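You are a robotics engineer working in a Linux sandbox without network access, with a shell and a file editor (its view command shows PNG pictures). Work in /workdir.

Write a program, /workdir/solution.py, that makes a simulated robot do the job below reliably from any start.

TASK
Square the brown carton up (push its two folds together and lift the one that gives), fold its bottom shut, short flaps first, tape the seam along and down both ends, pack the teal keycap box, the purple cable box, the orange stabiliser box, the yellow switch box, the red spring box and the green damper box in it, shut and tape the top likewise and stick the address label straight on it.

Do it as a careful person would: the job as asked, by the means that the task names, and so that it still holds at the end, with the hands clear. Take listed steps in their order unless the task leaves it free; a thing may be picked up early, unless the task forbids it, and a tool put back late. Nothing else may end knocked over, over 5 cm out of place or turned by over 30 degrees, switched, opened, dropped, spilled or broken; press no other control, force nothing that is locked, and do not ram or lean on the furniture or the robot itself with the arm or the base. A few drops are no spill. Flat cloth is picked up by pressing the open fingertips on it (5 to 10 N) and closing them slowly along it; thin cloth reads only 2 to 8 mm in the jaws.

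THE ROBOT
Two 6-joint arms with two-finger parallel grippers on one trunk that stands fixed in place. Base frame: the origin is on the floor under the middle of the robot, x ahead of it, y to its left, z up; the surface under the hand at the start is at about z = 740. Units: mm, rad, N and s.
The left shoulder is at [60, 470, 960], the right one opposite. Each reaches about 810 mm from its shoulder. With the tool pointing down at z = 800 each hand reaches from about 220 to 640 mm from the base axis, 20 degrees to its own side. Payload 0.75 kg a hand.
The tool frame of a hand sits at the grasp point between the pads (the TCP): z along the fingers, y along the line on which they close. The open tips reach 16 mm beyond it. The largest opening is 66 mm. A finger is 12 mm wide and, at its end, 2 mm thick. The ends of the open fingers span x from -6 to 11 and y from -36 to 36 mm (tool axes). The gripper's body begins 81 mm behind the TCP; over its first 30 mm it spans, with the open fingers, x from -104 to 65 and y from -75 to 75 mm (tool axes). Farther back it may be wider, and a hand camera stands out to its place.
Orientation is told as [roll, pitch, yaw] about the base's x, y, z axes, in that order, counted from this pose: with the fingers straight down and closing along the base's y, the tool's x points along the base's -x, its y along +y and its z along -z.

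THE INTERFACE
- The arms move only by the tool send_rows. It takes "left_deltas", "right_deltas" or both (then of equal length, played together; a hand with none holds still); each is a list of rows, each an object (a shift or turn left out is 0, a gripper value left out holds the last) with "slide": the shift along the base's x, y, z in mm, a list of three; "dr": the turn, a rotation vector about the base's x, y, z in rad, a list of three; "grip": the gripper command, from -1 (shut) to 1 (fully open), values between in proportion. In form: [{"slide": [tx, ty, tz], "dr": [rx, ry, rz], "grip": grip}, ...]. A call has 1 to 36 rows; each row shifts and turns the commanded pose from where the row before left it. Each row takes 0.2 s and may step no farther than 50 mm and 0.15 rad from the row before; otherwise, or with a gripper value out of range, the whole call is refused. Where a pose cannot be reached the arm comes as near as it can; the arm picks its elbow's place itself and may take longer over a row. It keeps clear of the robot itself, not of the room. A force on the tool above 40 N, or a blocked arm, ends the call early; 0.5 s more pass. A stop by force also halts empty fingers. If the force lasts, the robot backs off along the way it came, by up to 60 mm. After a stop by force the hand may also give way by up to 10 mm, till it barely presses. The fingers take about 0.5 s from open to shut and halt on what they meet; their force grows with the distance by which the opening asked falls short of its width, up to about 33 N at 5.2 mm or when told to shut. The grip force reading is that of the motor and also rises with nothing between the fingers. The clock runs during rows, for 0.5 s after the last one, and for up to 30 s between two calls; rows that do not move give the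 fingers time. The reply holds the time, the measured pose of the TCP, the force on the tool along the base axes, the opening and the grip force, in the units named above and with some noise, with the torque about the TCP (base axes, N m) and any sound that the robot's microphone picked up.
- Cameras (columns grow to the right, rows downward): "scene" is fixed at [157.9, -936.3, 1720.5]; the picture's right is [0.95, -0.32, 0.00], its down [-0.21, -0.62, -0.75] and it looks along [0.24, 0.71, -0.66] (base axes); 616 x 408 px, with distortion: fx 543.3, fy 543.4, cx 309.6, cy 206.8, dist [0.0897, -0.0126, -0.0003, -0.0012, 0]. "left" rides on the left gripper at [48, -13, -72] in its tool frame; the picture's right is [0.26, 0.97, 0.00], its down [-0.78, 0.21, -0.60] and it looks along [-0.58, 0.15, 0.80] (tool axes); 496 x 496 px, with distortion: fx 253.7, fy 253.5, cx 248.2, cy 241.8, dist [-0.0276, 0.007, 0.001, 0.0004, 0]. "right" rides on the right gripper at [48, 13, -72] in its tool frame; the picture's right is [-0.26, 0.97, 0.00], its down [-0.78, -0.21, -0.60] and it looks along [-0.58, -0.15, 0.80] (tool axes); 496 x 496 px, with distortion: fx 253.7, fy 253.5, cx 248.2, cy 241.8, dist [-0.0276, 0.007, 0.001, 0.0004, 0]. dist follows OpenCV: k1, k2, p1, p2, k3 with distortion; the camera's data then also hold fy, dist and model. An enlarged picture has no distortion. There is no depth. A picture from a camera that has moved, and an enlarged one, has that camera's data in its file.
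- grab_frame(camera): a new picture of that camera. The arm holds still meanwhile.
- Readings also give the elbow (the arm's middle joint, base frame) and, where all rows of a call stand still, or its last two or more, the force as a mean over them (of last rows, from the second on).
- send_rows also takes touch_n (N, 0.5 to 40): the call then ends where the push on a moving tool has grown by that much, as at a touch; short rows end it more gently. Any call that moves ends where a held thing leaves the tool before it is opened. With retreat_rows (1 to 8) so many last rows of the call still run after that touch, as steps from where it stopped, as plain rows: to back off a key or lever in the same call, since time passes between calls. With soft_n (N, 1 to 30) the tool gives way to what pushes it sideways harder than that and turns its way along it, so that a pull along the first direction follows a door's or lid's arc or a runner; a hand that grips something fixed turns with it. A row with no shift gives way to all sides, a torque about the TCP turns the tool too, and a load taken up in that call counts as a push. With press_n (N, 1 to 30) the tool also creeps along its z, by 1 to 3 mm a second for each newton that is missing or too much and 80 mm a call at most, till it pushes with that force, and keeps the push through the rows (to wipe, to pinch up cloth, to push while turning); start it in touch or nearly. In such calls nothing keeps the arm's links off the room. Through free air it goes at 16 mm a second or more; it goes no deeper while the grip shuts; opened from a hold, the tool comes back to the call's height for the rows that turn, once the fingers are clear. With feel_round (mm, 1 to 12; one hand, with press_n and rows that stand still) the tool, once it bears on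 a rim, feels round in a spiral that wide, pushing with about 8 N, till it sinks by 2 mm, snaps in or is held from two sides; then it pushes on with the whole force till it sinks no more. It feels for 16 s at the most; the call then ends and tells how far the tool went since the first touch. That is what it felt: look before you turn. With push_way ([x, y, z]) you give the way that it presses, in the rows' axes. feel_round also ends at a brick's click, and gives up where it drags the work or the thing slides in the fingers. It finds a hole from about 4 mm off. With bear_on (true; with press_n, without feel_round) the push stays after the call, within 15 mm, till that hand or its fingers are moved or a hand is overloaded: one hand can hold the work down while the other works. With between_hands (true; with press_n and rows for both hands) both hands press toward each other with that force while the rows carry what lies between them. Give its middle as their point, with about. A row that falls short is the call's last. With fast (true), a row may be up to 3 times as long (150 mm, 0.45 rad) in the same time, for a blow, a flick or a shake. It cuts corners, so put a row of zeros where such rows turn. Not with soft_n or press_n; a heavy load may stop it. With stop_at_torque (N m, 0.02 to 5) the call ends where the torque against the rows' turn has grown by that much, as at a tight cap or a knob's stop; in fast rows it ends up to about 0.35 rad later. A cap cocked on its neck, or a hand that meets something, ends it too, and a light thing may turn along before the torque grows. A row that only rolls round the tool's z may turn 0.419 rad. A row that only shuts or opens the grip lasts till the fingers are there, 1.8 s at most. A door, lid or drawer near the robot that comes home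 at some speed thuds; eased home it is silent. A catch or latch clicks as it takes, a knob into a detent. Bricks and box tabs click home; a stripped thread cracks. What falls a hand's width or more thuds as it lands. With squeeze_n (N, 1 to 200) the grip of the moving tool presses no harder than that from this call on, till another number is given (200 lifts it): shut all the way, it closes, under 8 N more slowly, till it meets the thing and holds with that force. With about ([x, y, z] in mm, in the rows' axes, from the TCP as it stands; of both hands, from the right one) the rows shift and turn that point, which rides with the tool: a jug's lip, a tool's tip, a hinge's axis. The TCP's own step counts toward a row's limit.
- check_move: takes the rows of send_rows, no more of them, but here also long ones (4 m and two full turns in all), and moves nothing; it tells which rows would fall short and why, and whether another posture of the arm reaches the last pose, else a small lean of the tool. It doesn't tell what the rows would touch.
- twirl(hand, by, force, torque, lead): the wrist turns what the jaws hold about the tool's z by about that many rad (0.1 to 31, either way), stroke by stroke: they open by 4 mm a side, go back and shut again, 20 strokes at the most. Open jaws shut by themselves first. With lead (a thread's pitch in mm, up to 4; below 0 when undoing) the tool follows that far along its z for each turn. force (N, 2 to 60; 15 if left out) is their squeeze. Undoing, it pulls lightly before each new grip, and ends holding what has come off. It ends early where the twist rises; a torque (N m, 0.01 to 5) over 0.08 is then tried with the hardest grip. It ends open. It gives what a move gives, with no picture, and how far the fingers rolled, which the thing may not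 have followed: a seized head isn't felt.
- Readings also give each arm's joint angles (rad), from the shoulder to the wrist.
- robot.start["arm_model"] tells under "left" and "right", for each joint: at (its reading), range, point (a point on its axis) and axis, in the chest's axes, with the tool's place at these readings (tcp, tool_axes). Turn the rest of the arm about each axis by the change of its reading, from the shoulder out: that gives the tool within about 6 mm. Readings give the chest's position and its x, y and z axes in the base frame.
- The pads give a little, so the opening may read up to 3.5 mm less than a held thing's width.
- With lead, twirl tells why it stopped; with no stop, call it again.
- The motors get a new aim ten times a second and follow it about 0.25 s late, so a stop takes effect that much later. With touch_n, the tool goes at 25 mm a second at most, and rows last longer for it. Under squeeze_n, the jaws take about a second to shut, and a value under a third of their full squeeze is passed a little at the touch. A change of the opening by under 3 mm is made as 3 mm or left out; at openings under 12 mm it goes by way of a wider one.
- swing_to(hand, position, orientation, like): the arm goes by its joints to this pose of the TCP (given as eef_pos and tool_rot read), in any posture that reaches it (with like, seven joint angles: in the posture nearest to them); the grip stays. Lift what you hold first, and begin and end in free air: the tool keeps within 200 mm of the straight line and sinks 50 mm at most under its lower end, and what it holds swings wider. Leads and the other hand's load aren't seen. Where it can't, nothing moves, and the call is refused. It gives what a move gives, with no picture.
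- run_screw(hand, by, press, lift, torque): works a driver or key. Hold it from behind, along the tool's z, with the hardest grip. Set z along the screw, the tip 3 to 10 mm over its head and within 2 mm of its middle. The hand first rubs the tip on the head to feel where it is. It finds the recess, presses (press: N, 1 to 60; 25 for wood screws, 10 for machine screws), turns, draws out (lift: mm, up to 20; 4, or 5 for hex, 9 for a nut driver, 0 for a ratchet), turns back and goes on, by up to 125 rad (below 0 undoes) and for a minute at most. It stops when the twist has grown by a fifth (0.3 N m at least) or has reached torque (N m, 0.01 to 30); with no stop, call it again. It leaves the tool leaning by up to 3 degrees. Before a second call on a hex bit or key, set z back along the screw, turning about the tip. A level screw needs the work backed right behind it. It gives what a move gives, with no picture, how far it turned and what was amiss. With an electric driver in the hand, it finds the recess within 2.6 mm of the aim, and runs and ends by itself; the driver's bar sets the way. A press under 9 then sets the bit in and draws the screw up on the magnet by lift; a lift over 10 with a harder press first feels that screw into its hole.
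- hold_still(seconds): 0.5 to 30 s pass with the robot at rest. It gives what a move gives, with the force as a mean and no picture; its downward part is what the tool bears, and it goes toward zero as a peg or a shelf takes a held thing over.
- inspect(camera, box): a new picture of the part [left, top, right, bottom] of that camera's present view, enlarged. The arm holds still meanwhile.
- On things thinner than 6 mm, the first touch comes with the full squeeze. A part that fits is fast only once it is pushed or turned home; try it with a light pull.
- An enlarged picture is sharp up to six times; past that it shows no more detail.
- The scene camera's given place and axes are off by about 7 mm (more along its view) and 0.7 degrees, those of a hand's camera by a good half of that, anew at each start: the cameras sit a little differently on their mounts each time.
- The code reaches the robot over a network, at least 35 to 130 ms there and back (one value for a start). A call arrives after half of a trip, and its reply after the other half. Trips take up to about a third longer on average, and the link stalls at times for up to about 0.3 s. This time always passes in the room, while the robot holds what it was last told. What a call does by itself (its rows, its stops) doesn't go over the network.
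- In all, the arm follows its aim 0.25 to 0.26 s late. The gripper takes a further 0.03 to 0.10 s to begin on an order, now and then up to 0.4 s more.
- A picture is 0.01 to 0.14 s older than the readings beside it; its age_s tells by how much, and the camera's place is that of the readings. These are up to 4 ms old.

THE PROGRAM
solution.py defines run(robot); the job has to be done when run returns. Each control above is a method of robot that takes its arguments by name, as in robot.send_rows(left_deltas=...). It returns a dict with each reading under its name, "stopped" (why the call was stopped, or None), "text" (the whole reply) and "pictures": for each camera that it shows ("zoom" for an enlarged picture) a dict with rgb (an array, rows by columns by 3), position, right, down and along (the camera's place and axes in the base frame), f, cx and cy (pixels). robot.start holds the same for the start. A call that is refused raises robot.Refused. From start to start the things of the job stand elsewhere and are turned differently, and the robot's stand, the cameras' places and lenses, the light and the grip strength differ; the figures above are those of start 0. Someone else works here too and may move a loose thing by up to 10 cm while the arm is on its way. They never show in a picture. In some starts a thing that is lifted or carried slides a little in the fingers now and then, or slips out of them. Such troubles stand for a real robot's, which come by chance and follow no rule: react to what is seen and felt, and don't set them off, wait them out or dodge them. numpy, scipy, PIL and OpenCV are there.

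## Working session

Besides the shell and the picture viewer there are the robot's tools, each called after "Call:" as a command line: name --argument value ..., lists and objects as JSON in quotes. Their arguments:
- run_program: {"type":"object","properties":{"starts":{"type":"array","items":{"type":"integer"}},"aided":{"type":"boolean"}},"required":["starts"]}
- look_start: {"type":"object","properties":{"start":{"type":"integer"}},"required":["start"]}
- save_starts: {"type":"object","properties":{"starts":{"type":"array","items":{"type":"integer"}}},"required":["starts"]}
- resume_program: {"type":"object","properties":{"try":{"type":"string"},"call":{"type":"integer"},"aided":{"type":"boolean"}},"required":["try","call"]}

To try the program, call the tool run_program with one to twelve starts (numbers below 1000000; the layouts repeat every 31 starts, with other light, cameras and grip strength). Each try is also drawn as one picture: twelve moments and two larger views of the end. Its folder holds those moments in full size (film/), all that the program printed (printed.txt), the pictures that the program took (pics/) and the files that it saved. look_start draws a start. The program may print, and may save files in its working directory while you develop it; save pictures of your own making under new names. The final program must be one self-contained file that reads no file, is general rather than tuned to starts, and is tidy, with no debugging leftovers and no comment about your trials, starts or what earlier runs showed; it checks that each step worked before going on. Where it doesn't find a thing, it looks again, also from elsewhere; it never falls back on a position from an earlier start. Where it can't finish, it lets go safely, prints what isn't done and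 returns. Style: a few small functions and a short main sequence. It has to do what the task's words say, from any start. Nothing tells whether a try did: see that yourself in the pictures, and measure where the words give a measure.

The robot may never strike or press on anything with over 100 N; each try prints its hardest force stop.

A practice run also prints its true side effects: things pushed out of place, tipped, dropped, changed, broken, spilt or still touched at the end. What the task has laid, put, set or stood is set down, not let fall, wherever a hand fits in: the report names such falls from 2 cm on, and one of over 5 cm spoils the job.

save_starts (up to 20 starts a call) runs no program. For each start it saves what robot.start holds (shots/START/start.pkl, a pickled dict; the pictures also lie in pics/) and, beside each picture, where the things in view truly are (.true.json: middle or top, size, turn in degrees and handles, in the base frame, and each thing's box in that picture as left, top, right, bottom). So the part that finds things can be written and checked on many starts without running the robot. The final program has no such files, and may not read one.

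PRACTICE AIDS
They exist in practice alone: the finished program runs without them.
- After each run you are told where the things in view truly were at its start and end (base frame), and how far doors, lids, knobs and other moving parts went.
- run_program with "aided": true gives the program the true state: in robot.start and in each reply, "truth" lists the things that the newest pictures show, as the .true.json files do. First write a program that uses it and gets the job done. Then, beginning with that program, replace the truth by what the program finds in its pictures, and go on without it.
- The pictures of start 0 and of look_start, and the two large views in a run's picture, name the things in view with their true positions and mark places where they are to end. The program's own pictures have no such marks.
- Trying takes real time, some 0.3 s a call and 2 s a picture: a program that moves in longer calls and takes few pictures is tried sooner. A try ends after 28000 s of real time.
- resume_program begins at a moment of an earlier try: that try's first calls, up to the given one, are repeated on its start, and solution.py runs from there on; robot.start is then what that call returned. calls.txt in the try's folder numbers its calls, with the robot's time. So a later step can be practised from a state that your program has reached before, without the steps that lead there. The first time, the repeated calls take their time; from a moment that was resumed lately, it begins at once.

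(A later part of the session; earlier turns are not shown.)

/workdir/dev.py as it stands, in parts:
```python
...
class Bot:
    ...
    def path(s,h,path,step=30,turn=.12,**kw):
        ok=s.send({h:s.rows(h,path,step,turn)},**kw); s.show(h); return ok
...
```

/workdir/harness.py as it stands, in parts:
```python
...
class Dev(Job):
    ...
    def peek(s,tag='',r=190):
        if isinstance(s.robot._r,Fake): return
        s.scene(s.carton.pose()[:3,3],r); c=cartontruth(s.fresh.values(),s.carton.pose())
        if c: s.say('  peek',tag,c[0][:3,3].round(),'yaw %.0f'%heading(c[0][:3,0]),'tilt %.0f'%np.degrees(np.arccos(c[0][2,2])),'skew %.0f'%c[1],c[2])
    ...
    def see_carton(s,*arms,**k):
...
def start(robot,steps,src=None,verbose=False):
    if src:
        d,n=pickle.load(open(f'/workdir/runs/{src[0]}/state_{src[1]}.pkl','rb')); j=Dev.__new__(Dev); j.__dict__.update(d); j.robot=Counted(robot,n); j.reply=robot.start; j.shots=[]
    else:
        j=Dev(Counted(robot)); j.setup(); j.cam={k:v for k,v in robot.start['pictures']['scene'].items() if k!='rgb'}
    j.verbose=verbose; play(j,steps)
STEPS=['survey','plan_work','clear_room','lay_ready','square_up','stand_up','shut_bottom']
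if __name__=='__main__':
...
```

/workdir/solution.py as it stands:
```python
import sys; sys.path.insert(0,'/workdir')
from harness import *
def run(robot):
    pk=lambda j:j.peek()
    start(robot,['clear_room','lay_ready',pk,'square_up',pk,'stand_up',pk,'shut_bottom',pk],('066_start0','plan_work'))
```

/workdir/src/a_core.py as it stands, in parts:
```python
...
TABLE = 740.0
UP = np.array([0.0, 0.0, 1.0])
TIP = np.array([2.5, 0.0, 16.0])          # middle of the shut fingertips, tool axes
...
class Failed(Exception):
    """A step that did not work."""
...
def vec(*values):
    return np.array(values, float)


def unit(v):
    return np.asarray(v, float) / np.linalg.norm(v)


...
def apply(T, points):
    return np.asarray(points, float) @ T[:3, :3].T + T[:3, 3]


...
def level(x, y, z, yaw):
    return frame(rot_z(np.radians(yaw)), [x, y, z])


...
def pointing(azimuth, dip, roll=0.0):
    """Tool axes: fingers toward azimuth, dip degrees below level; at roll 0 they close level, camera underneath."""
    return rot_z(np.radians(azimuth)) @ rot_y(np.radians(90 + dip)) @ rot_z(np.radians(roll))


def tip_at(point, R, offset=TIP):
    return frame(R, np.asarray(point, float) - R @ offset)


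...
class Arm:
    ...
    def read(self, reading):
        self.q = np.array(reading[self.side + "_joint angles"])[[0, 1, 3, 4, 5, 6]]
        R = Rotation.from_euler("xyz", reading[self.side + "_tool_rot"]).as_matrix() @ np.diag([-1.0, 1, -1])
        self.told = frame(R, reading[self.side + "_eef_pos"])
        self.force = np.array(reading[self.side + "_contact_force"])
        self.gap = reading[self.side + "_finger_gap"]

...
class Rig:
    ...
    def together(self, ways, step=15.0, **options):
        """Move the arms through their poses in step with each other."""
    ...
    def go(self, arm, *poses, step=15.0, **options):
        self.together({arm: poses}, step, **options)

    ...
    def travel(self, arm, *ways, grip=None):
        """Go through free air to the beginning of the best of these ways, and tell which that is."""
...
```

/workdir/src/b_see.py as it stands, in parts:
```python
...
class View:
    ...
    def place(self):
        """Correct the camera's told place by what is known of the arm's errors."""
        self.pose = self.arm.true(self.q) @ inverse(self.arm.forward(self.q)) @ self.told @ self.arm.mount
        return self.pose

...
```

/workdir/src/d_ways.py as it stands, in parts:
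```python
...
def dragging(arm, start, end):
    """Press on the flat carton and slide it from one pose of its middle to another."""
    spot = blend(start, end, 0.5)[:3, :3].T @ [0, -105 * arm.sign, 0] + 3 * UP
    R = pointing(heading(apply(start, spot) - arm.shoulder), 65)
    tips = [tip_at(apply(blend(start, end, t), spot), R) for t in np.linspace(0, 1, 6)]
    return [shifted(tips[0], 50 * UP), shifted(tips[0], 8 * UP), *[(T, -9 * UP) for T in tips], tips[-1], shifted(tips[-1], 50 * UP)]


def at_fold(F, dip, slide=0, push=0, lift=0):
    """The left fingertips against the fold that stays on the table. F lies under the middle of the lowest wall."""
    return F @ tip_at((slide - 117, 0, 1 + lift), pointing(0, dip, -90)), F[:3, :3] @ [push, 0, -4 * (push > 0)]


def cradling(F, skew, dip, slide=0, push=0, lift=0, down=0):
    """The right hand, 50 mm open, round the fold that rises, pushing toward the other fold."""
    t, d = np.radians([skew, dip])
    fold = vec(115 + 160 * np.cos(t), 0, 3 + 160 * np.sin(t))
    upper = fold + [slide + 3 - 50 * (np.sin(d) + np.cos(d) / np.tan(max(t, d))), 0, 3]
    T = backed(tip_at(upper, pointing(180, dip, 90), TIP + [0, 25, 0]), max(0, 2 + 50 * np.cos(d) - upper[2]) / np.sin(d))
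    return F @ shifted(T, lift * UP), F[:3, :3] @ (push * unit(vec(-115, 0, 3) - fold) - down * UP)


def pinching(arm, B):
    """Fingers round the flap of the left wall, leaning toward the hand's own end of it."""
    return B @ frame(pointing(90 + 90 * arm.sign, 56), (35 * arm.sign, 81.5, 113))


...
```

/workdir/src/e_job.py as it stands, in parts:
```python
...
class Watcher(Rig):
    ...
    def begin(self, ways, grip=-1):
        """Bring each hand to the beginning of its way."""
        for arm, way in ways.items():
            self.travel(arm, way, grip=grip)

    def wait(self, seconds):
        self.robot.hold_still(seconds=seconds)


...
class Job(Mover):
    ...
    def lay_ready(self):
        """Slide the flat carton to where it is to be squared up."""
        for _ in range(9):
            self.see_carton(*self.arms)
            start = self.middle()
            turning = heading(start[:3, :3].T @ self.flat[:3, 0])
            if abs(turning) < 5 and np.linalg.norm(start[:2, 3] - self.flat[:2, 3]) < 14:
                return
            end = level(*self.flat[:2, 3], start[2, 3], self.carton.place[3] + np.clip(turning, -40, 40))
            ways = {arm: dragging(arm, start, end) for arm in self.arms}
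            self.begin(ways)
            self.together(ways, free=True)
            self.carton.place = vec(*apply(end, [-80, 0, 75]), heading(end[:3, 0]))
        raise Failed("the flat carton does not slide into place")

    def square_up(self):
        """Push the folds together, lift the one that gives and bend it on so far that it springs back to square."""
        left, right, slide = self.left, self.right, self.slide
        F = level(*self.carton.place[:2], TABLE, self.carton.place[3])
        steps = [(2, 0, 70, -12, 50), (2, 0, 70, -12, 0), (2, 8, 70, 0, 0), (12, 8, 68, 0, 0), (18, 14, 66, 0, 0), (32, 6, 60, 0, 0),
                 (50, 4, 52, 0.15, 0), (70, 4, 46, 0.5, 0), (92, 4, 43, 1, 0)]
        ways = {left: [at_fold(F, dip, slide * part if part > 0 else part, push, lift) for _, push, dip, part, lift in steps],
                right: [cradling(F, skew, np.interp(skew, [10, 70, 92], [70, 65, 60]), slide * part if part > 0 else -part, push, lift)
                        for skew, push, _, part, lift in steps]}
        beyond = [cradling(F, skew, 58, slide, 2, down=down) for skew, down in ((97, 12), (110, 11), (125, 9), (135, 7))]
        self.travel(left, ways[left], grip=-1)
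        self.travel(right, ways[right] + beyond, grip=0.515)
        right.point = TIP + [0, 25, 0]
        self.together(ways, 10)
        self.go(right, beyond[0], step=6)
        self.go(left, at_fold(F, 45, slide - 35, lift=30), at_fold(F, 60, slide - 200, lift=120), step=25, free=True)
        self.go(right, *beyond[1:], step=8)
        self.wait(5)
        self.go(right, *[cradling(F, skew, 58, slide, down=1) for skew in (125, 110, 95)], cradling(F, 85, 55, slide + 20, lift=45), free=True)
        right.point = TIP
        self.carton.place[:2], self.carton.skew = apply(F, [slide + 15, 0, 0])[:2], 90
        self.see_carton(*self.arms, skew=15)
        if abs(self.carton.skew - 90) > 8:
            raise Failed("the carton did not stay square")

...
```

View /workdir/runs/067_start0/film.png

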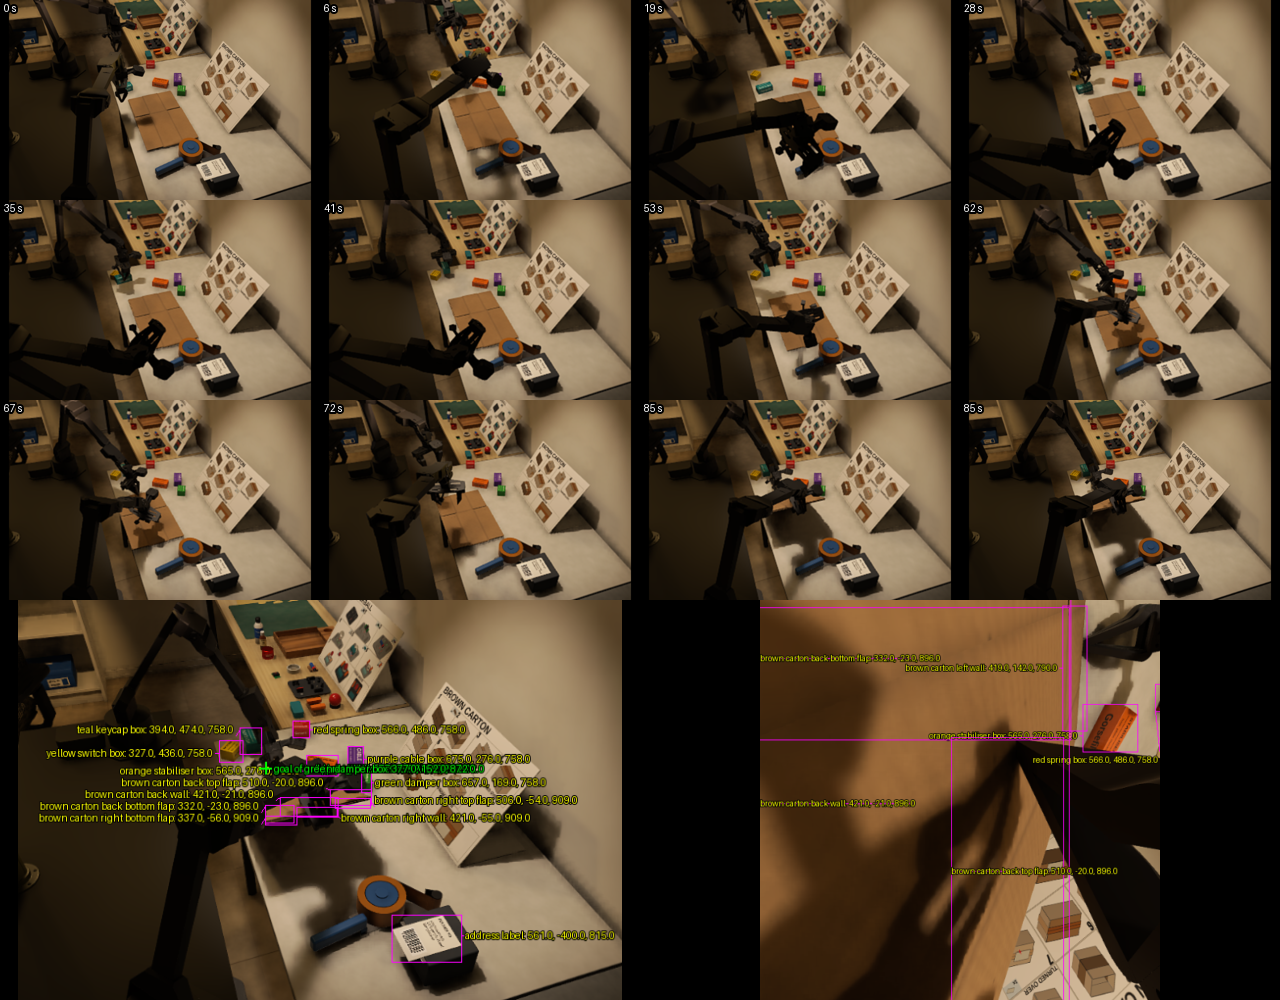

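```bash
cd /workdir; for r in 013 014 015 016; do echo "#### $r"; tail -n +3 runs/${r}_start0/solution.py | cut -c1-220; echo; cut -c1-200 runs/${r}_start0/printed.txt | head -40; done
```

```text
#### 013
def run(robot):
    b=Dev(robot,'011'); L,R=b.arms; b.quiet=True
    for dl,rl,dr,rr in ((55,90,60,90),(55,90,60,0),(70,90,75,90),(75,0,55,0),(65,0,55,0),(80,0,80,0),(60,90,80,0),(85,90,55,90)):
        b.pic('scene'); c=b.thing('brown carton'); C=frame(about(UP,c['yaw']+90),[*c['centre'][:2],0])
        Q=C[:3,:3]; RL,RR=Q@pointing(-90,dl,-rl),Q@pointing(90,dr,rr); Y=Q[:,1]
        P=lambda y,z: apply(C,[0,y,z])
        zl=740+(6 if rl==0 else 2)*np.cos(D(dl)); zr=742+(6 if rr==0 else 2)*np.cos(D(dr))
        b.play({L:L.swing(tip_at(P(130,790),RL)),R:R.swing(tip_at(P(-290,790),RR))},free=True)
        b.play({L:L.line([(tip_at(P(130,zl),RL),[0,0,-3])],10),R:R.line([tip_at(P(-290,zr),RR)],10)})
        b.play({L:L.line([(tip_at(P(118,zl),RL),-8*Y-3*UP)],4),R:R.line([(tip_at(P(-278,zr),RR),8*Y)],4)})
        b.show(L); b.show(R); o=[]
        for f in (8,13,18,23,28,33):
            b.play({L:L.line([(tip_at(P(118,zl),RL),-f*Y-3*UP)],4),R:R.line([(tip_at(P(-278,zr+28),RR),f*Y)],4)})
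            b.pic('scene'); w=(b.thing('brown carton left wall') or b.thing('brown carton right wall'))['now']; o.append((int(L.force@Y),int(-R.force@Y),int(apply(R.true(),TIP)[2]),w))
            if w>4: break
        print((dl,rl,dr,rr),o)
        b.play({L:L.line([tip_at(P(120,zl),RL),tip_at(P(130,zl),RL),tip_at(P(130,800),RL)],10),R:R.line([tip_at(P(-282,zr),RR),tip_at(P(-295,zr),RR),tip_at(P(-295,800),RR)],10)},free=True)
        b.pic('scene'); b.state()

resumed at 9.2 9.2
t15.0 l tip [424. 201. 738.] err [-7. -4. -3.] F [-6.  5.  4.] gap 0.0
t15.0 r tip [ 408. -187.  746.] err [-2.  4.  3.] F [-4. -6.  8.] gap 0.0
(55, 90, 60, 90) [(4, 0, 774, 2.0), (12, 7, 775, 2.0), (15, 13, 776, 2.0), (19, 18, 776, 2.0), (23, 24, 776, 13.9)]
     bw=178 carton [431, 86, 742] yaw -94.0 tilt 0 lbf=0 ltf=0 lw=2 rbf=0 rw=2
t31.1 l tip [435. 200. 740.] err [-4. -4. -1.] F [-6.  8.  4.] gap 0.0
t31.1 r tip [ 410. -190.  746.] err [-2.  1.  1.] F [-6. -9.  3.] gap 0.0
(55, 90, 60, 0) [(8, 5, 775, 2.7), (12, 10, 776, 10.9)]
     carton [434, 88, 742] yaw -94.0 tilt 0 lbf=0 ltf=0 lw=2 rbf=0 rtf=0 rw=2
t44.3 l tip [436. 204. 739.] err [-7. -1. -1.] F [-4. 10.  3.] gap 0.0
t44.3 r tip [ 413. -188.  744.] err [-2.  1.  2.] F [ -8. -12.   4.] gap 0.0
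(70, 90, 75, 90) [(8, 5, 774, 2.0), (14, 15, 776, 2.0), (20, 18, 776, 2.0), (25, 23, 776, 2.0), (28, 28, 777, 14.7)]
     bw=178 carton [438, 89, 742] yaw -94.0 tilt 0 lbf=0 ltf=0 lw=2 rtf=0 rw=2
t61.3 l tip [439. 207. 739.] err [-8.  0. -3.] F [-8. 13.  3.] gap 0.0
t61.3 r tip [ 417. -189.  746.] err [-2. -0.  1.] F [ -7. -14.   7.] gap 0.0
(75, 0, 55, 0) [(11, 4, 777, 5.5)]
     bw=178 carton [439, 90, 742] yaw -94.0 tilt 0 fbf=0 lbf=0 ltf=0 lw=2 rbf=0
t70.8 l tip [443. 208. 740.] err [-4.  1. -3.] F [-7. 10.  6.] gap 0.0
t70.8 r tip [ 418. -185.  746.] err [-1.  2.  1.] F [-6. -9.  6.] gap 0.0
(65, 0, 55, 0) [(10, 6, 775, 4.2)]
     bw=178 carton [444, 90, 742] yaw -94.0 tilt 0 fbf=0 lbf=0 ltf=0 lw=2 rbf=0
t81.1 l tip [451. 211. 739.] err [-2.  3. -2.] F [-7. 16.  5.] gap 0.0
t81.1 r tip [ 423. -190.  742.] err [-2. -2. -1.] F [ -8. -16.   4.] gap 0.0
(80, 0, 80, 0) [(13, 11, 771, 2.0), (16, 16, 773, 2.0), (19, 21, 773, 13.4)]
     bw=178 carton [457, 92, 742] yaw -94.0 tilt 0 lbf=0 ltf=0 lw=2 rbf=0 rw=2
t95.0 l tip [460. 211. 738.] err [-5.  1. -3.] F [-7. 11.  4.] gap 0.0
t95.0 r tip [ 435. -185.  744.] err [-3.  0.  1.] F [ -8. -13.   3.] gap 0.0
(60, 90, 80, 0) [(2, 0, 777, 2.0), (2, 1, 781, 2.0), (0, 0, 783, 2.0), (1, -2, 786, 2.0), (1, 0, 787, 2.0), (1, 0, 789, 2.0)]
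     bbf=0 btf=0 bw=178 carton [428, 44, 742] yaw -83.0 tilt 0 ltf=0 rbf=0 rw=2
t112.8 l tip [410. 162. 739.] err [-4.  1. -2.] F [-9. 16. 11.] gap 0.0
t112.8 r tip [ 459. -226.  744.] err [-3.  6.  1.] F [-4. -6.  5.] gap 0.0
(85, 90, 55, 90) [(12, 2, 775, 2.0), (15, 9, 775, 2.0), (15, 15, 776, 2.0), (19, 20, 777, 2.0), (28, 25, 778, 2.0), (29, 29, 778, 2.0)]
     bw=178 carton [426, 45, 742] yaw -82.0 tilt 0 lbf=0 ltf=0 lw=2 rbf=0 rw=2
#### 014
def run(robot):
    b=Dev(robot,'011'); L,R=b.arms
    b.pic('scene'); c=b.thing('brown carton'); C=frame(about(UP,c['yaw']+90),[*c['centre'][:2],0])
    Q=C[:3,:3]; Y=Q[:,1]
    P=lambda y,z,x=0: apply(C,[x,y,z])
    RL=lambda d: Q@pointing(-90,d); RR=lambda d: Q@pointing(90,d)
    zl,zr=742.5,745.5
    b.play({L:L.swing(tip_at(P(130,790),RL(65))),R:R.swing(tip_at(P(-290,790),RR(55)))},free=True)
    b.play({L:L.line([(tip_at(P(130,zl),RL(65)),[0,0,-3])],10),R:R.line([tip_at(P(-290,zr),RR(55))],10)})
    b.play({L:L.line([(tip_at(P(118,zl),RL(65)),-8*Y-3*UP)],4),R:R.line([(tip_at(P(-278,zr),RR(55)),8*Y)],4)})
    b.play({L:L.line([(tip_at(P(118,zl),RL(65)),-12*Y-3*UP)],4),R:R.line([(tip_at(P(-276,zr+28),RR(55)),12*Y)],4)})
    b.pic('scene'); b.state()
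    def arc(t): return P(-115-160*np.cos(D(t))-3,743+160*np.sin(D(t))-min(t/4,15))
    for t,dl,dr in ((25,60,50),(45,50,45),(70,42,35),(90,40,30)):
        b.play({L:L.line([(tip_at(P(118,zl+3),RL(dl)),-3*Y-1*UP)],8),R:R.line([(tip_at(arc(t),RR(dr)),3*Y)],8)})
        b.pic('scene'); b.state()
    b.play({L:L.line([(tip_at(P(118,zl+3),RL(40)),-1*Y)],8),R:R.line([tip_at(arc(t),RR(35)) for t in (75,60,45)],8)})
    b.pic('scene'); b.state()

resumed at 9.2 9.2
t12.3 l tip [428. 216. 786.] err [-4. -1. -4.] F [-4.  1.  1.] gap 0.0
t12.3 r tip [ 410. -200.  789.] err [ 0.  3. -1.] F [1. 1. 3.] gap 0.0
t13.9 l tip [432. 218. 742.] err [-0.  1. -1.] F [-4.  2.  3.] gap 0.0
t13.9 r tip [ 409. -205.  746.] err [-1. -2.  1.] F [-3. -2.  6.] gap 0.0
t15.1 l tip [427. 201. 742.] err [-4. -4. -0.] F [-6.  8.  7.] gap 0.0
t15.1 r tip [ 408. -190.  746.] err [-2.  0.  0.] F [ -6. -10.   8.] gap 0.0
t17.3 l tip [430. 200. 744.] err [-1. -5.  2.] F [0. 9. 4.] gap 0.0
t17.3 r tip [ 408. -187.  775.] err [-2.  2.  1.] F [ -1. -12.  -6.] gap 0.0
     bw=178 carton [426, 88, 749] yaw -94.0 tilt 4 ftf=0 lbf=0 ltf=0 lw=2 rbf=0
t19.0 l tip [432. 204. 747.] err [ 1. -1.  1.] F [1. 1. 3.] gap 0.0
t19.0 r tip [ 412. -175.  807.] err [1. 1. 3.] F [ 6.  1. -5.] gap 0.0
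     bw=177 carton [427, 97, 759] yaw -94.0 tilt 9 ftf=0 lbf=0 ltf=0 lw=2 rbf=0
t21.1 l tip [436. 206. 751.] err [5. 1. 5.] F [1. 5. 8.] gap 0.0
t21.1 r tip [ 418. -151.  846.] err [ 5. -7.  1.] F [ -1. -10.  -3.] gap 0.0
     bw=178 carton [432, 115, 771] yaw -94.0 tilt 15 fbf=0 ftf=0 lbf=0 ltf=0 lw=2 rbf=0
t23.6 l tip [448. 216. 759.] err [17. 11. 13.] F [ 2. 17. 17.] gap 0.0
t23.6 r tip [ 439. -113.  873.] err [ 23. -28.  -6.] F [ -8. -33.  10.] gap 0.0
     btf=0 bw=178 carton [443, 146, 778] yaw -93.0 tilt 19 fbf=0 ftf=0 lbf=0 ltf=0 lw=2
   >> stopped in row 3 (right hand): the force on the tool passed its limit at 40 N (the readings are from after the
t24.9 l tip [449. 218. 761.] err [18. 13. 15.] F [-0.  1. -1.] gap 0.0
t24.9 r tip [ 447. -111.  872.] err [ 28. -80. -16.] F [ 4.  3. -2.] gap 0.0
     bw=178 carton [446, 145, 742] yaw -92.0 tilt 0 fbf=0 ftf=0 lbf=0 ltf=0 lw=2 rw=2
t29.2 l tip [433. 201. 749.] err [ 2. -4.  4.] F [-1.  1. 11.] gap 0.0
t29.2 r tip [ 411. -144.  846.] err [-2. -0.  2.] F [1. 1. 2.] gap 0.0
     carton [446, 145, 742] yaw -92.0 tilt 0 fbf=0 ftf=0 lbf=0 ltf=0 lw=2 rbf=0
#### 015
def run(robot):
    b=Dev(robot,'011'); L,R=b.arms
    b.pic('scene'); c=b.thing('brown carton'); C=frame(about(UP,c['yaw']+90),[*c['centre'][:2],0])
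    Q=C[:3,:3]; Y=Q[:,1]
    P=lambda y,z,x=0: apply(C,[x,y,z])
    RL=lambda d: Q@pointing(-90,d,-90); RR=lambda d: Q@pointing(90,d)
    zl,zr=741,745
    dist=lambda: print('   dist',np.linalg.norm(apply(L.true(),TIP)-apply(R.true(),TIP)).round(1))
    b.play({L:L.swing(tip_at(P(130,790),RL(55))),R:R.swing(tip_at(P(-290,790),RR(55)))},free=True)
    b.play({L:L.line([(tip_at(P(130,zl),RL(55)),[0,0,-6])],10),R:R.line([tip_at(P(-290,zr),RR(55))],10)})
    b.play({L:L.line([(tip_at(P(117,zl),RL(55)),-8*Y-6*UP)],4),R:R.line([(tip_at(P(-279,zr),RR(55)),8*Y)],4)}); dist()
    for f in (8,13,18,23,28):
        b.play({L:L.line([(tip_at(P(117,zl),RL(55)),-f*Y-(6+f/8)*UP)],4),R:R.line([(tip_at(P(-277,zr+30),RR(55)),f*Y)],4)}); dist()
        b.pic('scene'); b.state()
        if (b.thing('brown carton left wall') or b.thing('brown carton right wall'))['now']>4: break
    def arc(t): return P(-115-160*np.cos(D(t))-3,743+160*np.sin(D(t))-min(t/4,15))
    for t,dl,dr in ((25,55,50),(45,50,45),(70,45,35),(90,43,30)):
        b.play({L:L.line([(tip_at(P(117,zl),RL(dl)),-3*Y-3*UP)],8),R:R.line([(tip_at(arc(t),RR(dr)),3*Y)],8)}); dist()
        b.pic('scene'); b.state()
    b.play({L:L.line([(tip_at(P(117,zl),RL(43)),-1*Y)],8),R:R.line([tip_at(arc(t),RR(35)) for t in (75,60,45)],8)})
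    b.pic('scene'); b.state()

resumed at 9.2 9.2
t12.3 l tip [431. 215. 789.] err [-1. -1. -1.] F [ 0. -1.  1.] gap 0.0
t12.3 r tip [ 410. -200.  789.] err [ 0.  3. -1.] F [1. 1. 3.] gap 0.0
t13.9 l tip [427. 221. 737.] err [-5.  4. -4.] F [-6.  2.  5.] gap 0.0
t13.9 r tip [ 411. -204.  747.] err [ 1. -2.  2.] F [-2. -3.  8.] gap 0.0
t15.3 l tip [425. 204. 737.] err [-6.  0. -4.] F [-3.  4.  2.] gap 0.0
t15.3 r tip [ 408. -191.  746.] err [-2.  1.  1.] F [-5. -9. 10.] gap 0.0
   dist 395.3
t17.6 l tip [425. 201. 737.] err [-6. -3. -4.] F [-3.  6.  9.] gap 0.0
t17.6 r tip [ 407. -188.  777.] err [-3.  2.  2.] F [ 1. -6. -4.] gap 0.0
   dist 391.5
     bbf=0 bw=178 carton [426, 87, 750] yaw -93.0 tilt 4 lbf=0 ltf=0 lw=2 rbf=0
t18.7 l tip [424. 201. 737.] err [-7. -3. -4.] F [-4. 12.  6.] gap 0.0
t18.7 r tip [ 408. -187.  778.] err [-3.  3.  3.] F [ 0. -9. -5.] gap 0.0
   dist 390.5
     bbf=0 bw=173 carton [426, 88, 747] yaw -93.0 tilt 2 lbf=0 ltf=0 lw=6 rbf=0
t20.3 l tip [429. 206. 740.] err [-2.  2. -1.] F [ 6.  0. -6.] gap 0.0
t20.3 r tip [ 411. -178.  804.] err [-1. -3.  0.] F [ 0. -2. -5.] gap 0.0
   dist 390.1
     bw=173 carton [429, 93, 755] yaw -93.0 tilt 6 lbf=0 ltf=0 lw=6 rbf=0 rtf=0
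t22.4 l tip [430. 207. 738.] err [-1.  3. -3.] F [2. 2. 3.] gap 0.0
t22.4 r tip [ 416. -146.  846.] err [ 3. -2.  1.] F [-0. -4. -2.] gap 0.0
   dist 369.3
     bbf=0 bw=140 carton [431, 93, 742] yaw -93.0 tilt 0 lbf=0 ltf=0 lw=39 rbf=0 rtf=0
t24.9 l tip [432. 211. 737.] err [ 1.  7. -4.] F [-1.  8.  4.] gap 0.0
t24.9 r tip [427. -89. 889.] err [11. -4. 11.] F [ -4. -12.  14.] gap 0.0
   dist 336.7
     bw=115 carton [433, 98, 742] yaw -93.0 tilt 0 ftf=0 lbf=0 ltf=0 lw=64 rbf=0 rtf=0 rw=64
t27.0 l tip [426. 205. 737.] err [-5.  2. -4.] F [-3.  2.  2.] gap 0.0
t27.0 r tip [416. -31. 880.] err [-3.  0. -8.] F [-6. -6.  2.] gap 0.0
   dist 276.2
     bbf=0 bw=137 carton [431, 101, 788] yaw -92.0 tilt 23 lbf=0 ltf=0 lw=42 rbf=0 rtf=0 rw=42
t31.1 l tip [431. 203. 742.] err [-1. -1.  1.] F [-2.  0. -5.] gap 0.0
t31.1 r tip [ 413. -144.  844.] err [-0. -0. -1.] F [1. 0. 2.] gap 0.0
     bbf=0 bw=141 carton [433, 89, 745] yaw -92.0 tilt 2 lbf=0 ltf=0 lw=38 rbf=0 rtf=0
#### 016
def run(robot):
    b=Dev(robot,'015'); L,R=b.arms
    C=frame(about(UP,-3),[425,88,0])
    Q=C[:3,:3]; Y=Q[:,1]
    P=lambda y,z,x=0: apply(C,[x,y,z])
    RL=lambda d: Q@pointing(-90,d,-90); RR=lambda d: Q@pointing(90,d)
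    zl=741
    dist=lambda: print('   dist',np.linalg.norm(apply(L.true(),TIP)-apply(R.true(),TIP)).round(1))
    def arc(t): return P(-115-160*np.cos(D(t))-3,741+160*np.sin(D(t)))
    def dg(t): return unit(P(115,743)-arc(t))
    for t,dl,dr,f in ((18,55,55,10),(30,55,55,6),(45,50,55,4),(60,47,55,4),(75,45,55,4),(90,43,55,4),(97,43,55,4)):
        b.play({L:L.line([(tip_at(P(117,zl),RL(dl)),-f*Y-4*UP)],8),R:R.line([(tip_at(arc(t),RR(dr)),f*dg(t))],8)}); dist()
        b.pic('scene'); b.state()
    b.play({R:R.line([(tip_at(arc(t),RR(55)),2*dg(t)) for t in (85,75,65)]+[tip_at(arc(55)-15*dg(55),RR(55)),tip_at(arc(35)-25*dg(55),RR(55))],8)})
    for i in range(3):
        b.pic('scene'); b.state(); b.wait(5)

resumed at 18.7 18.7
t20.1 l tip [425. 205. 737.] err [-6. -0. -4.] F [ 2.  6. -9.] gap 0.0
t20.1 r tip [ 409. -182.  791.] err [-2.  0.  1.] F [-1. -8. -4.] gap 0.0
   dist 390.5
     bbf=0 bw=171 carton [427, 91, 749] yaw -93.0 tilt 4 lbf=0 ltf=0 lw=8 rbf=0
t21.8 l tip [427. 209. 737.] err [-4.  4. -4.] F [ 1.  6. -4.] gap 0.0
t21.8 r tip [ 412. -172.  821.] err [ 1. -4. -0.] F [-1. -9. -4.] gap 0.0
   dist 389.7
     bbf=0 bw=167 carton [430, 96, 755] yaw -93.0 tilt 6 lbf=0 ltf=0 lw=12 rbf=0 rtf=0
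t23.7 l tip [429. 207. 737.] err [-2.  2. -4.] F [-0.  3.  3.] gap 0.0
t23.7 r tip [ 411. -144.  853.] err [-2. -1. -1.] F [ 0. -3. -4.] gap 0.0
   dist 370.6
     bbf=0 bw=139 carton [431, 93, 744] yaw -93.0 tilt 1 lbf=0 ltf=0 lw=41 rbf=0 rtf=0
t25.6 l tip [427. 206. 736.] err [-4.  1. -5.] F [-0.  3.  3.] gap 0.0
t25.6 r tip [ 415. -113.  876.] err [ 1. -4. -4.] F [ -6. -10.   5.] gap 0.0
   dist 349.1
     bbf=0 bw=122 carton [432, 92, 742] yaw -92.0 tilt 0 lbf=0 ltf=0 lw=57 rbf=0 rtf=0 rw=57
t27.5 l tip [426. 206. 737.] err [-5.  1. -4.] F [-0.  2.  4.] gap 0.0
t27.5 r tip [421. -74. 895.] err [ 4. -3. -0.] F [-5. -9.  9.] gap 0.0
   dist 321.8
     bbf=0 bw=106 carton [431, 92, 742] yaw -92.0 tilt 0 lbf=0 ltf=0 lw=73 rbf=0 rtf=0 rw=73
t29.4 l tip [427. 206. 737.] err [-4.  1. -4.] F [1. 3. 2.] gap 0.0
t29.4 r tip [422. -29. 902.] err [3. 1. 1.] F [-4. -7.  8.] gap 0.0
   dist 287.4
     bbf=0 bw=89 carton [431, 92, 743] yaw -92.0 tilt 0 lbf=0 ltf=0 lw=90 rbf=0 rtf=0 rw=90
t30.7 l tip [426. 206. 737.] err [-5.  1. -4.] F [0. 2. 2.] gap 0.0
t30.7 r tip [423.  -9. 901.] err [3. 2. 1.] F [-4. -5. 10.] gap 0.0
   dist 270.5
     bbf=0 bw=82 carton [431, 92, 743] yaw -92.0 tilt 1 lbf=0 ltf=0 lw=98 rbf=0 rtf=0 rw=98
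t36.6 r tip [ 412. -184.  841.] err [ 1. -0. -1.] F [ 2. -1.  3.] gap 0.0
     bw=146 carton [431, 93, 742] yaw -93.0 tilt 0 fbf=0 lbf=0 ltf=0 lw=33 rbf=0 rtf=0
     bw=146 carton [431, 92, 742] yaw -93.0 tilt 0 lbf=0 ltf=0 lw=33 rbf=0 rtf=0
     bw=146 carton [431, 92, 742] yaw -93.0 tilt 0 lbf=0 ltf=0 lw=33 rbf=0 rtf=0
```

```bash
cd /workdir; python3 - <<'E'
p='src/d_ways.py'; s=open(p).read()
a=s.index("def cradling"); b=s.index("def pinching")
s=s[:a]+'''def rising_fold(skew, slide, push):
    """The place of the fold that gives, and a push from it toward the other fold."""
    fold = vec(115 + 160 * np.cos(np.radians(skew)), 0, 3 + 160 * np.sin(np.radians(skew)))
    return fold + [slide, 0, 0], push * unit(vec(-115, 0, 3) - fold)


def lifting(F, skew, slide=0, push=0, lift=0):
    """The shut right fingertips against the fold that gives."""
    fold, force = rising_fold(skew, slide + 3, push)
    return F @ tip_at(fold + (lift - 3) * UP, pointing(180, 55)), F[:3, :3] @ force


def cradling(F, skew, dip, slide=0, push=0, lift=0, down=0):
    """The right hand, 50 mm open, round the fold that has risen."""
    (fold, force), (t, d) = rising_fold(skew, slide + 3, push), np.radians([skew, dip])
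    upper = fold + [-50 * (np.sin(d) + np.cos(d) / np.tan(max(t, d))), 0, 3 + lift]
    return F @ tip_at(upper, pointing(180, dip, 90), TIP + [0, 25, 0]), F[:3, :3] @ force - down * UP


'''+s[b:]
open(p,'w').write(s)
p='src/e_job.py'; s=open(p).read()
a=s.index("    def square_up"); b=s.index("    def pinch")
s=s[:a]+'''    def break_open(self):
        """Push the folds of the flat carton together and lift the one that gives."""
        F = level(*self.carton.place[:2], TABLE, self.carton.place[3])
        steps = [(2, 0, 55), (2, 8, 55), (12, 10, 55), (13, 22, 55), (20, 18, 55), (32, 10, 55), (50, 5, 50), (70, 4, 46), (92, 4, 43), (92, 4, 43)]
        self.perform({self.left: [at_fold(F, 55, -14, lift=45), at_fold(F, 55, -14), *[at_fold(F, dip, 0, push) for _, push, dip in steps]],
                      self.right: [lifting(F, 2, 14, lift=45), lifting(F, 2, 14), *[lifting(F, skew, 0, push) for skew, push, _ in steps]]}, 7)
        self.wait(3)
        self.go(self.right, *[lifting(F, skew, 0, 2) for skew in (80, 65)], lifting(F, 50, 15), lifting(F, 35, 30), free=True)
        self.go(self.left, at_fold(F, 50, -15, lift=5), at_fold(F, 55, -30, lift=60), free=True)
        self.carton.skew = 35
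        self.see_carton(*self.arms, skew=20)

    def bend_over(self):
        """Raise the half open carton and bend it on so far that it springs back to square."""
        left, right, slide, skew = self.left, self.right, self.slide, min(self.carton.skew, 80)
        F = level(*self.carton.place[:2], TABLE, self.carton.place[3])
        steps = [(np.interp(t, [0, 1], [skew, 92]), t * slide) for t in np.linspace(0, 1, 5)]
        ways = {left: [at_fold(F, 55, -14, lift=45), at_fold(F, 55, -14), *[at_fold(F, np.interp(a, [30, 92], [55, 43]), x, 4) for a, x in steps]],
                right: [cradling(F, skew, 65, 25, lift=50), cradling(F, skew, 65, 25), *[cradling(F, a, np.interp(a, [70, 92], [65, 60]), x, 4) for a, x in steps]]}
        beyond = [cradling(F, skew, 58, slide, 2, down=down) for skew, down in ((97, 12), (110, 11), (125, 9), (135, 7))]
        self.travel(left, ways[left], grip=-1)
        self.travel(right, ways[right] + beyond, grip=0.515)
        right.point = TIP + [0, 25, 0]
        self.together(ways, 10)
        self.go(right, beyond[0], step=6)
        self.go(left, at_fold(F, 45, slide - 35, lift=30), at_fold(F, 60, slide - 200, lift=120), step=25, free=True)
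        self.go(right, *beyond[1:], step=8)
        self.wait(5)
        self.go(right, *[cradling(F, skew, 58, slide, down=1) for skew in (125, 110, 95)], cradling(F, 85, 55, slide + 20, lift=45), free=True)
        right.point = TIP
        self.carton.place[:2], self.carton.skew = apply(F, [slide + 15, 0, 0])[:2], 90
        self.see_carton(*self.arms, skew=15)

    def square_up(self):
        for _ in range(5):
            if self.carton.skew < 15:
                self.lay_ready()
                self.break_open()
            else:
                self.bend_over()
            if abs(self.carton.skew - 90) < 8:
                return
        raise Failed("the carton does not stay square")

'''+s[b:]
s=s.replace('''    def wait(self, seconds):''','''    def perform(self, ways, step=12, **options):
        """Bring the shut hands to their ways and move them along these together."""
        self.begin(ways)
        self.together(ways, step, **options)

    def wait(self, seconds):''')
s=s.replace('''            ways = {arm: dragging(arm, start, end) for arm in self.arms}
            self.begin(ways)
            self.together(ways, free=True)
''','''            self.perform({arm: dragging(arm, start, end) for arm in self.arms}, 15, free=True)
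''')
open(p,'w').write(s)
p='harness.py'; s=open(p).read()
s=s.replace("'lay_ready','square_up'","'square_up'"); open(p,'w').write(s)
E
cat > solution.py <<'E'
import sys; sys.path.insert(0,'/workdir')
from harness import *
def run(robot):
    pk=lambda j:j.peek()
    start(robot,['break_open',pk,'bend_over',pk,'stand_up',pk,'shut_bottom',pk],('067_start0','lay_ready'),True)
E
python3 harness.py 0,8,18 4
```

```text
--- start 0
      ! break_open:242>perform:104 {'rthings': -14}
  135 END
--- start 8
      ! break_open:242>perform:104 {'rthings': -14}
      ! square_up:277>bend_over:261 {'lcarton': 3}
      ! square_up:277>bend_over:263 {'lcarton': 3}
  154 END
--- start 18
      ! carry:168>take:137 {'rlimit': 9}
      ! carry:168>take:139 {'rlimit': 9}
      ! break_open:242>perform:104 {'rthings': -13}
  189 END
```

Call:
resume_program --try "runs/067_start0" --call 43 --aided true

```text
start 0: the program ran to its end; ended at 120 s after 15 calls; force stops 1, the hardest at 40 N; side effects: post carton right is still touched; post carton back is still touched; picture: runs/068_start0/film.png
truly, at the start (base frame, mm): brown carton middle [476.0, 90.0, 742.0], turned -90.0 degrees; teal keycap box middle [350.0, 297.0, 758.0], turned -171.0 degrees; brown carton inside top [434.0, 90.0, 823.0], turned -90.0 degrees; purple cable box middle [675.0, 276.0, 758.0], turned -111.0 degrees; orange stabiliser box middle [565.0, 276.0, 758.0], turned -35.0 degrees; yellow switch box middle [327.0, 436.0, 758.0], turned 48.0 degrees; red spring box middle [566.0, 486.0, 758.0], turned 163.0 degrees; green damper box middle [657.0, 169.0, 758.0], turned -115.0 degrees; address label middle [561.0, -400.0, 815.0], turned -90.0 degrees; brown carton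 back bottom flap middle [387.0, -70.0, 751.0], turned to 0.0 degrees (shut 90.0, open 0.0); brown carton front bottom flap middle [387.0, 90.0, 742.0], turned to 0.0 degrees (shut 90.0, open 0.0); brown carton left bottom flap middle [391.0, 125.0, 748.0], turned to 0.0 degrees (shut 90.0, open 0.0); brown carton right bottom flap middle [391.0, -105.0, 745.0], turned to -0.0 degrees (shut 90.0, open 0.0); brown carton back wall middle [476.0, -70.0, 751.0], turned to 178.0 degrees (shut 90.0, open 0.0); brown carton left wall middle [476.0, 125.0, 748.0], turned to 2.0 degrees (shut 90.0, open 0.0); brown carton right wall middle [476.0, -105.0, 745.0], turned to 2.0 degrees (shut 90.0, open 0.0)
truly, at the end (base frame, mm): brown carton middle [416.0, 80.0, 742.0], turned -89.0 degrees; teal keycap box middle [394.0, 474.0, 758.0], turned 90.0 degrees; brown carton inside top [374.0, 80.0, 824.0], turned -89.0 degrees; purple cable box middle [675.0, 276.0, 758.0], turned -111.0 degrees; orange stabiliser box middle [565.0, 276.0, 758.0], turned -35.0 degrees; yellow switch box middle [327.0, 436.0, 758.0], turned 48.0 degrees; red spring box middle [566.0, 486.0, 758.0], turned 163.0 degrees; green damper box middle [657.0, 169.0, 758.0], turned -115.0 degrees; address label middle [561.0, -400.0, 815.0], turned -90.0 degrees; brown carton left wall middle [414.0, 178.0, 822.0], turned to 75.9 degrees (shut 90.0, open 0.0); brown carton right wall middle [417.0, -56.0, 822.0], turned to 75.9 degrees (shut 90.0, open 0.0); brown carton back wall middle [416.0, 42.0, 901.0], turned to 104.1 degrees (shut 90.0, open 0.0); brown carton left top flap middle [499.0, 179.0, 822.0], turned to 0.0 degrees (shut 90.0, open 0.0); brown carton left bottom flap middle [330.0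, 177.0, 822.0], turned to 0.0 degrees (shut 90.0, open 0.0); brown carton right bottom flap middle [332.0, -57.0, 821.0], turned to 0.0 degrees (shut 90.0, open 0.0); brown carton right top flap middle [502.0, -55.0, 821.0], turned to -0.0 degrees (shut 90.0, open 0.0)
truly, parts that move: brown carton back bottom flap turns from 90 (shut) to 0 (open) degrees: 0 at the start, 0 to 0 on the way, 0 at the end; brown carton front bottom flap turns from 90 (shut) to 0 (open) degrees: 0 at the start, 0 to 0.1 on the way, 0.1 at the end; brown carton left bottom flap turns from 90 (shut) to 0 (open) degrees: 0 at the start, 0 to 0 on the way, 0 at the end; brown carton right bottom flap turns from 90 (shut) to 0 (open) degrees: -0 at the start, -0 to -0 on the way, 0 at the end; brown carton back wall turns from 90 (shut) to 0 (open) degrees: 178 at the start, 86.5 to 178 on the way, 104.1 at the end; brown carton left wall turns from 90 (shut) to 0 (open) degrees: 2 at the start, 2 to 93.5 on the way, 75.9 at the end; brown carton right wall turns from 90 (shut) to 0 (open) degrees: 2 at the start, 2 to 93.5 on the way, 75.9 at the end; brown carton left top flap turns from 90 (shut) to 0 (open) degrees: 0 at the start, 0 to 0 on the way, 0 at the end
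   75      l [410. 246. 783.] err [-0. -2. -3.] F [ 1. -0.  3.] gap 0.0
   79      r [ 415. -175.  788.] err [ 0. -0. -3.] F [0. 0. 3.] gap 0.0
   91      l [409. 236. 742.] err [-1.  1.  1.] F [-1.  3.  7.] gap 0.0
   91      r [412.   6. 903.] err [-1.  1.  3.] F [-7. -8.  2.] gap 0.0
   98      r [ 415. -162.  831.] err [ 0. -1. -1.] F [1. 0. 3.] gap 0.0
  100      l [411. 265. 804.] err [1. 0. 3.] F [ 0. -0. -5.] gap 0.0
  104      l [ 301.  187. 1024.] err [-0.  1. -1.] F [ 1. -1. -6.] gap 66.0
  108      r [ 315.  -93. 1026.] err [ 0. -1.  2.] F [ 1.  0. -4.] gap 65.8
  108   carton [412. 119. 826. -89.] skew 38 [-0. -0.  0.  0.] [0.71] | err [ 2.5  -1.33  1.44] [-0.16  0.01 -0.5 ] skew 38 
  108 == break_open done at call 54
  108   peek  [410. 121. 824.] yaw -89 tilt 90 skew 38 
  112      l [410. 249. 784.] err [ 0. -1. -2.] F [ 1. -0.  3.] gap 0.0
  116      r [ 415. -116.  882.] err [-0.  1. -1.] F [-0. -1.  3.] gap 49.9
  120    >> stopped in row 20 (left hand): the force on the tool passed its limit at 40 N (the readings are from after the stop); the commande
  120      l [416. 198. 743.] err [ 4. 26.  2.] F [ 2. -1. -2.] gap 0.0
  120      r [414. -51. 894.] err [ -1. -14.   0.] F [3. 1. 0.] gap 49.9
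  120 FAILED Failed('a move was cut short: stopped in row 20 (left hand): the force on the tool passed its limit at 40 N (the readings are from after the stop); the commanded pose is now the measured one') together:309 < bend_over:261 < play:141
```

```bash
cd /workdir; python3 - <<'E'
p='src/d_ways.py'; s=open(p).read()
s=s.replace("pointing(180, 55)), F[:3, :3] @ force","pointing(180, np.interp(skew, [20, 70], [62, 52]))), F[:3, :3] @ force")
s=s.replace("[push, 0, -4 * (push > 0)]","[push, 0, -4 * (push > 0) * (lift == 0)]")
open(p,'w').write(s)
p='src/e_job.py'; s=open(p).read()
s=s.replace("(70, 4, 46), (92, 4, 43), (92, 4, 43)]","(70, 4, 46), (85, 4, 43)]")
s=s.replace("for skew in (80, 65)], lifting(F, 50, 15), lifting(F, 35, 30), free=True)","for skew in (75, 60)], lifting(F, 45, 15), lifting(F, 32, 30), free=True)")
s=s.replace("self.carton.skew = 35","self.carton.skew = 32")
a=s.index("        steps = [(np.interp(t, [0, 1], [skew, 92])"); b=s.index("        beyond = [")
s=s[:a]+'''        steps = [(max(a, skew), part * slide, lift) for a, part, lift in ((0, 0, 0), (45, 0, 0), (62, 0, 0), (70, 0, 5), (82, 0.3, 5), (92, 1, 5))]
        ways = {left: [at_fold(F, 55, -14, lift=45), at_fold(F, 55, -14), *[at_fold(F, 60 - a / 5.5, x, 4, lift) for a, x, lift in steps]],
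                right: [cradling(F, skew, 65, 25, lift=50), cradling(F, skew, 65, 25),
                        *[cradling(F, a, np.interp(a, [70, 92], [65, 60]), x, 4) for a, x, _ in steps]]}
'''+s[b:]
open(p,'w').write(s)
E
cat > solution.py <<'E'
import sys; sys.path.insert(0,'/workdir')
from harness import *
def run(robot):
    pk=lambda j:j.peek()
    start(robot,['bend_over',pk,'stand_up',pk,'shut_bottom',pk],('068_start0','break_open'),True)
E
python3 harness.py 0,8,18 4
```

```text
--- start 0
      ! break_open:242>perform:104 {'rthings': -2}
  135 END
--- start 8
      ! break_open:242>perform:104 {'rthings': -2}
      ! square_up:278>bend_over:262 {'lcarton': 3}
      ! square_up:278>bend_over:264 {'lcarton': 3}
  154 END
--- start 18
      ! carry:168>take:137 {'rlimit': 9}
      ! carry:168>take:139 {'rlimit': 9}
      ! break_open:242>perform:104 {'rthings': -2}
  189 END
```

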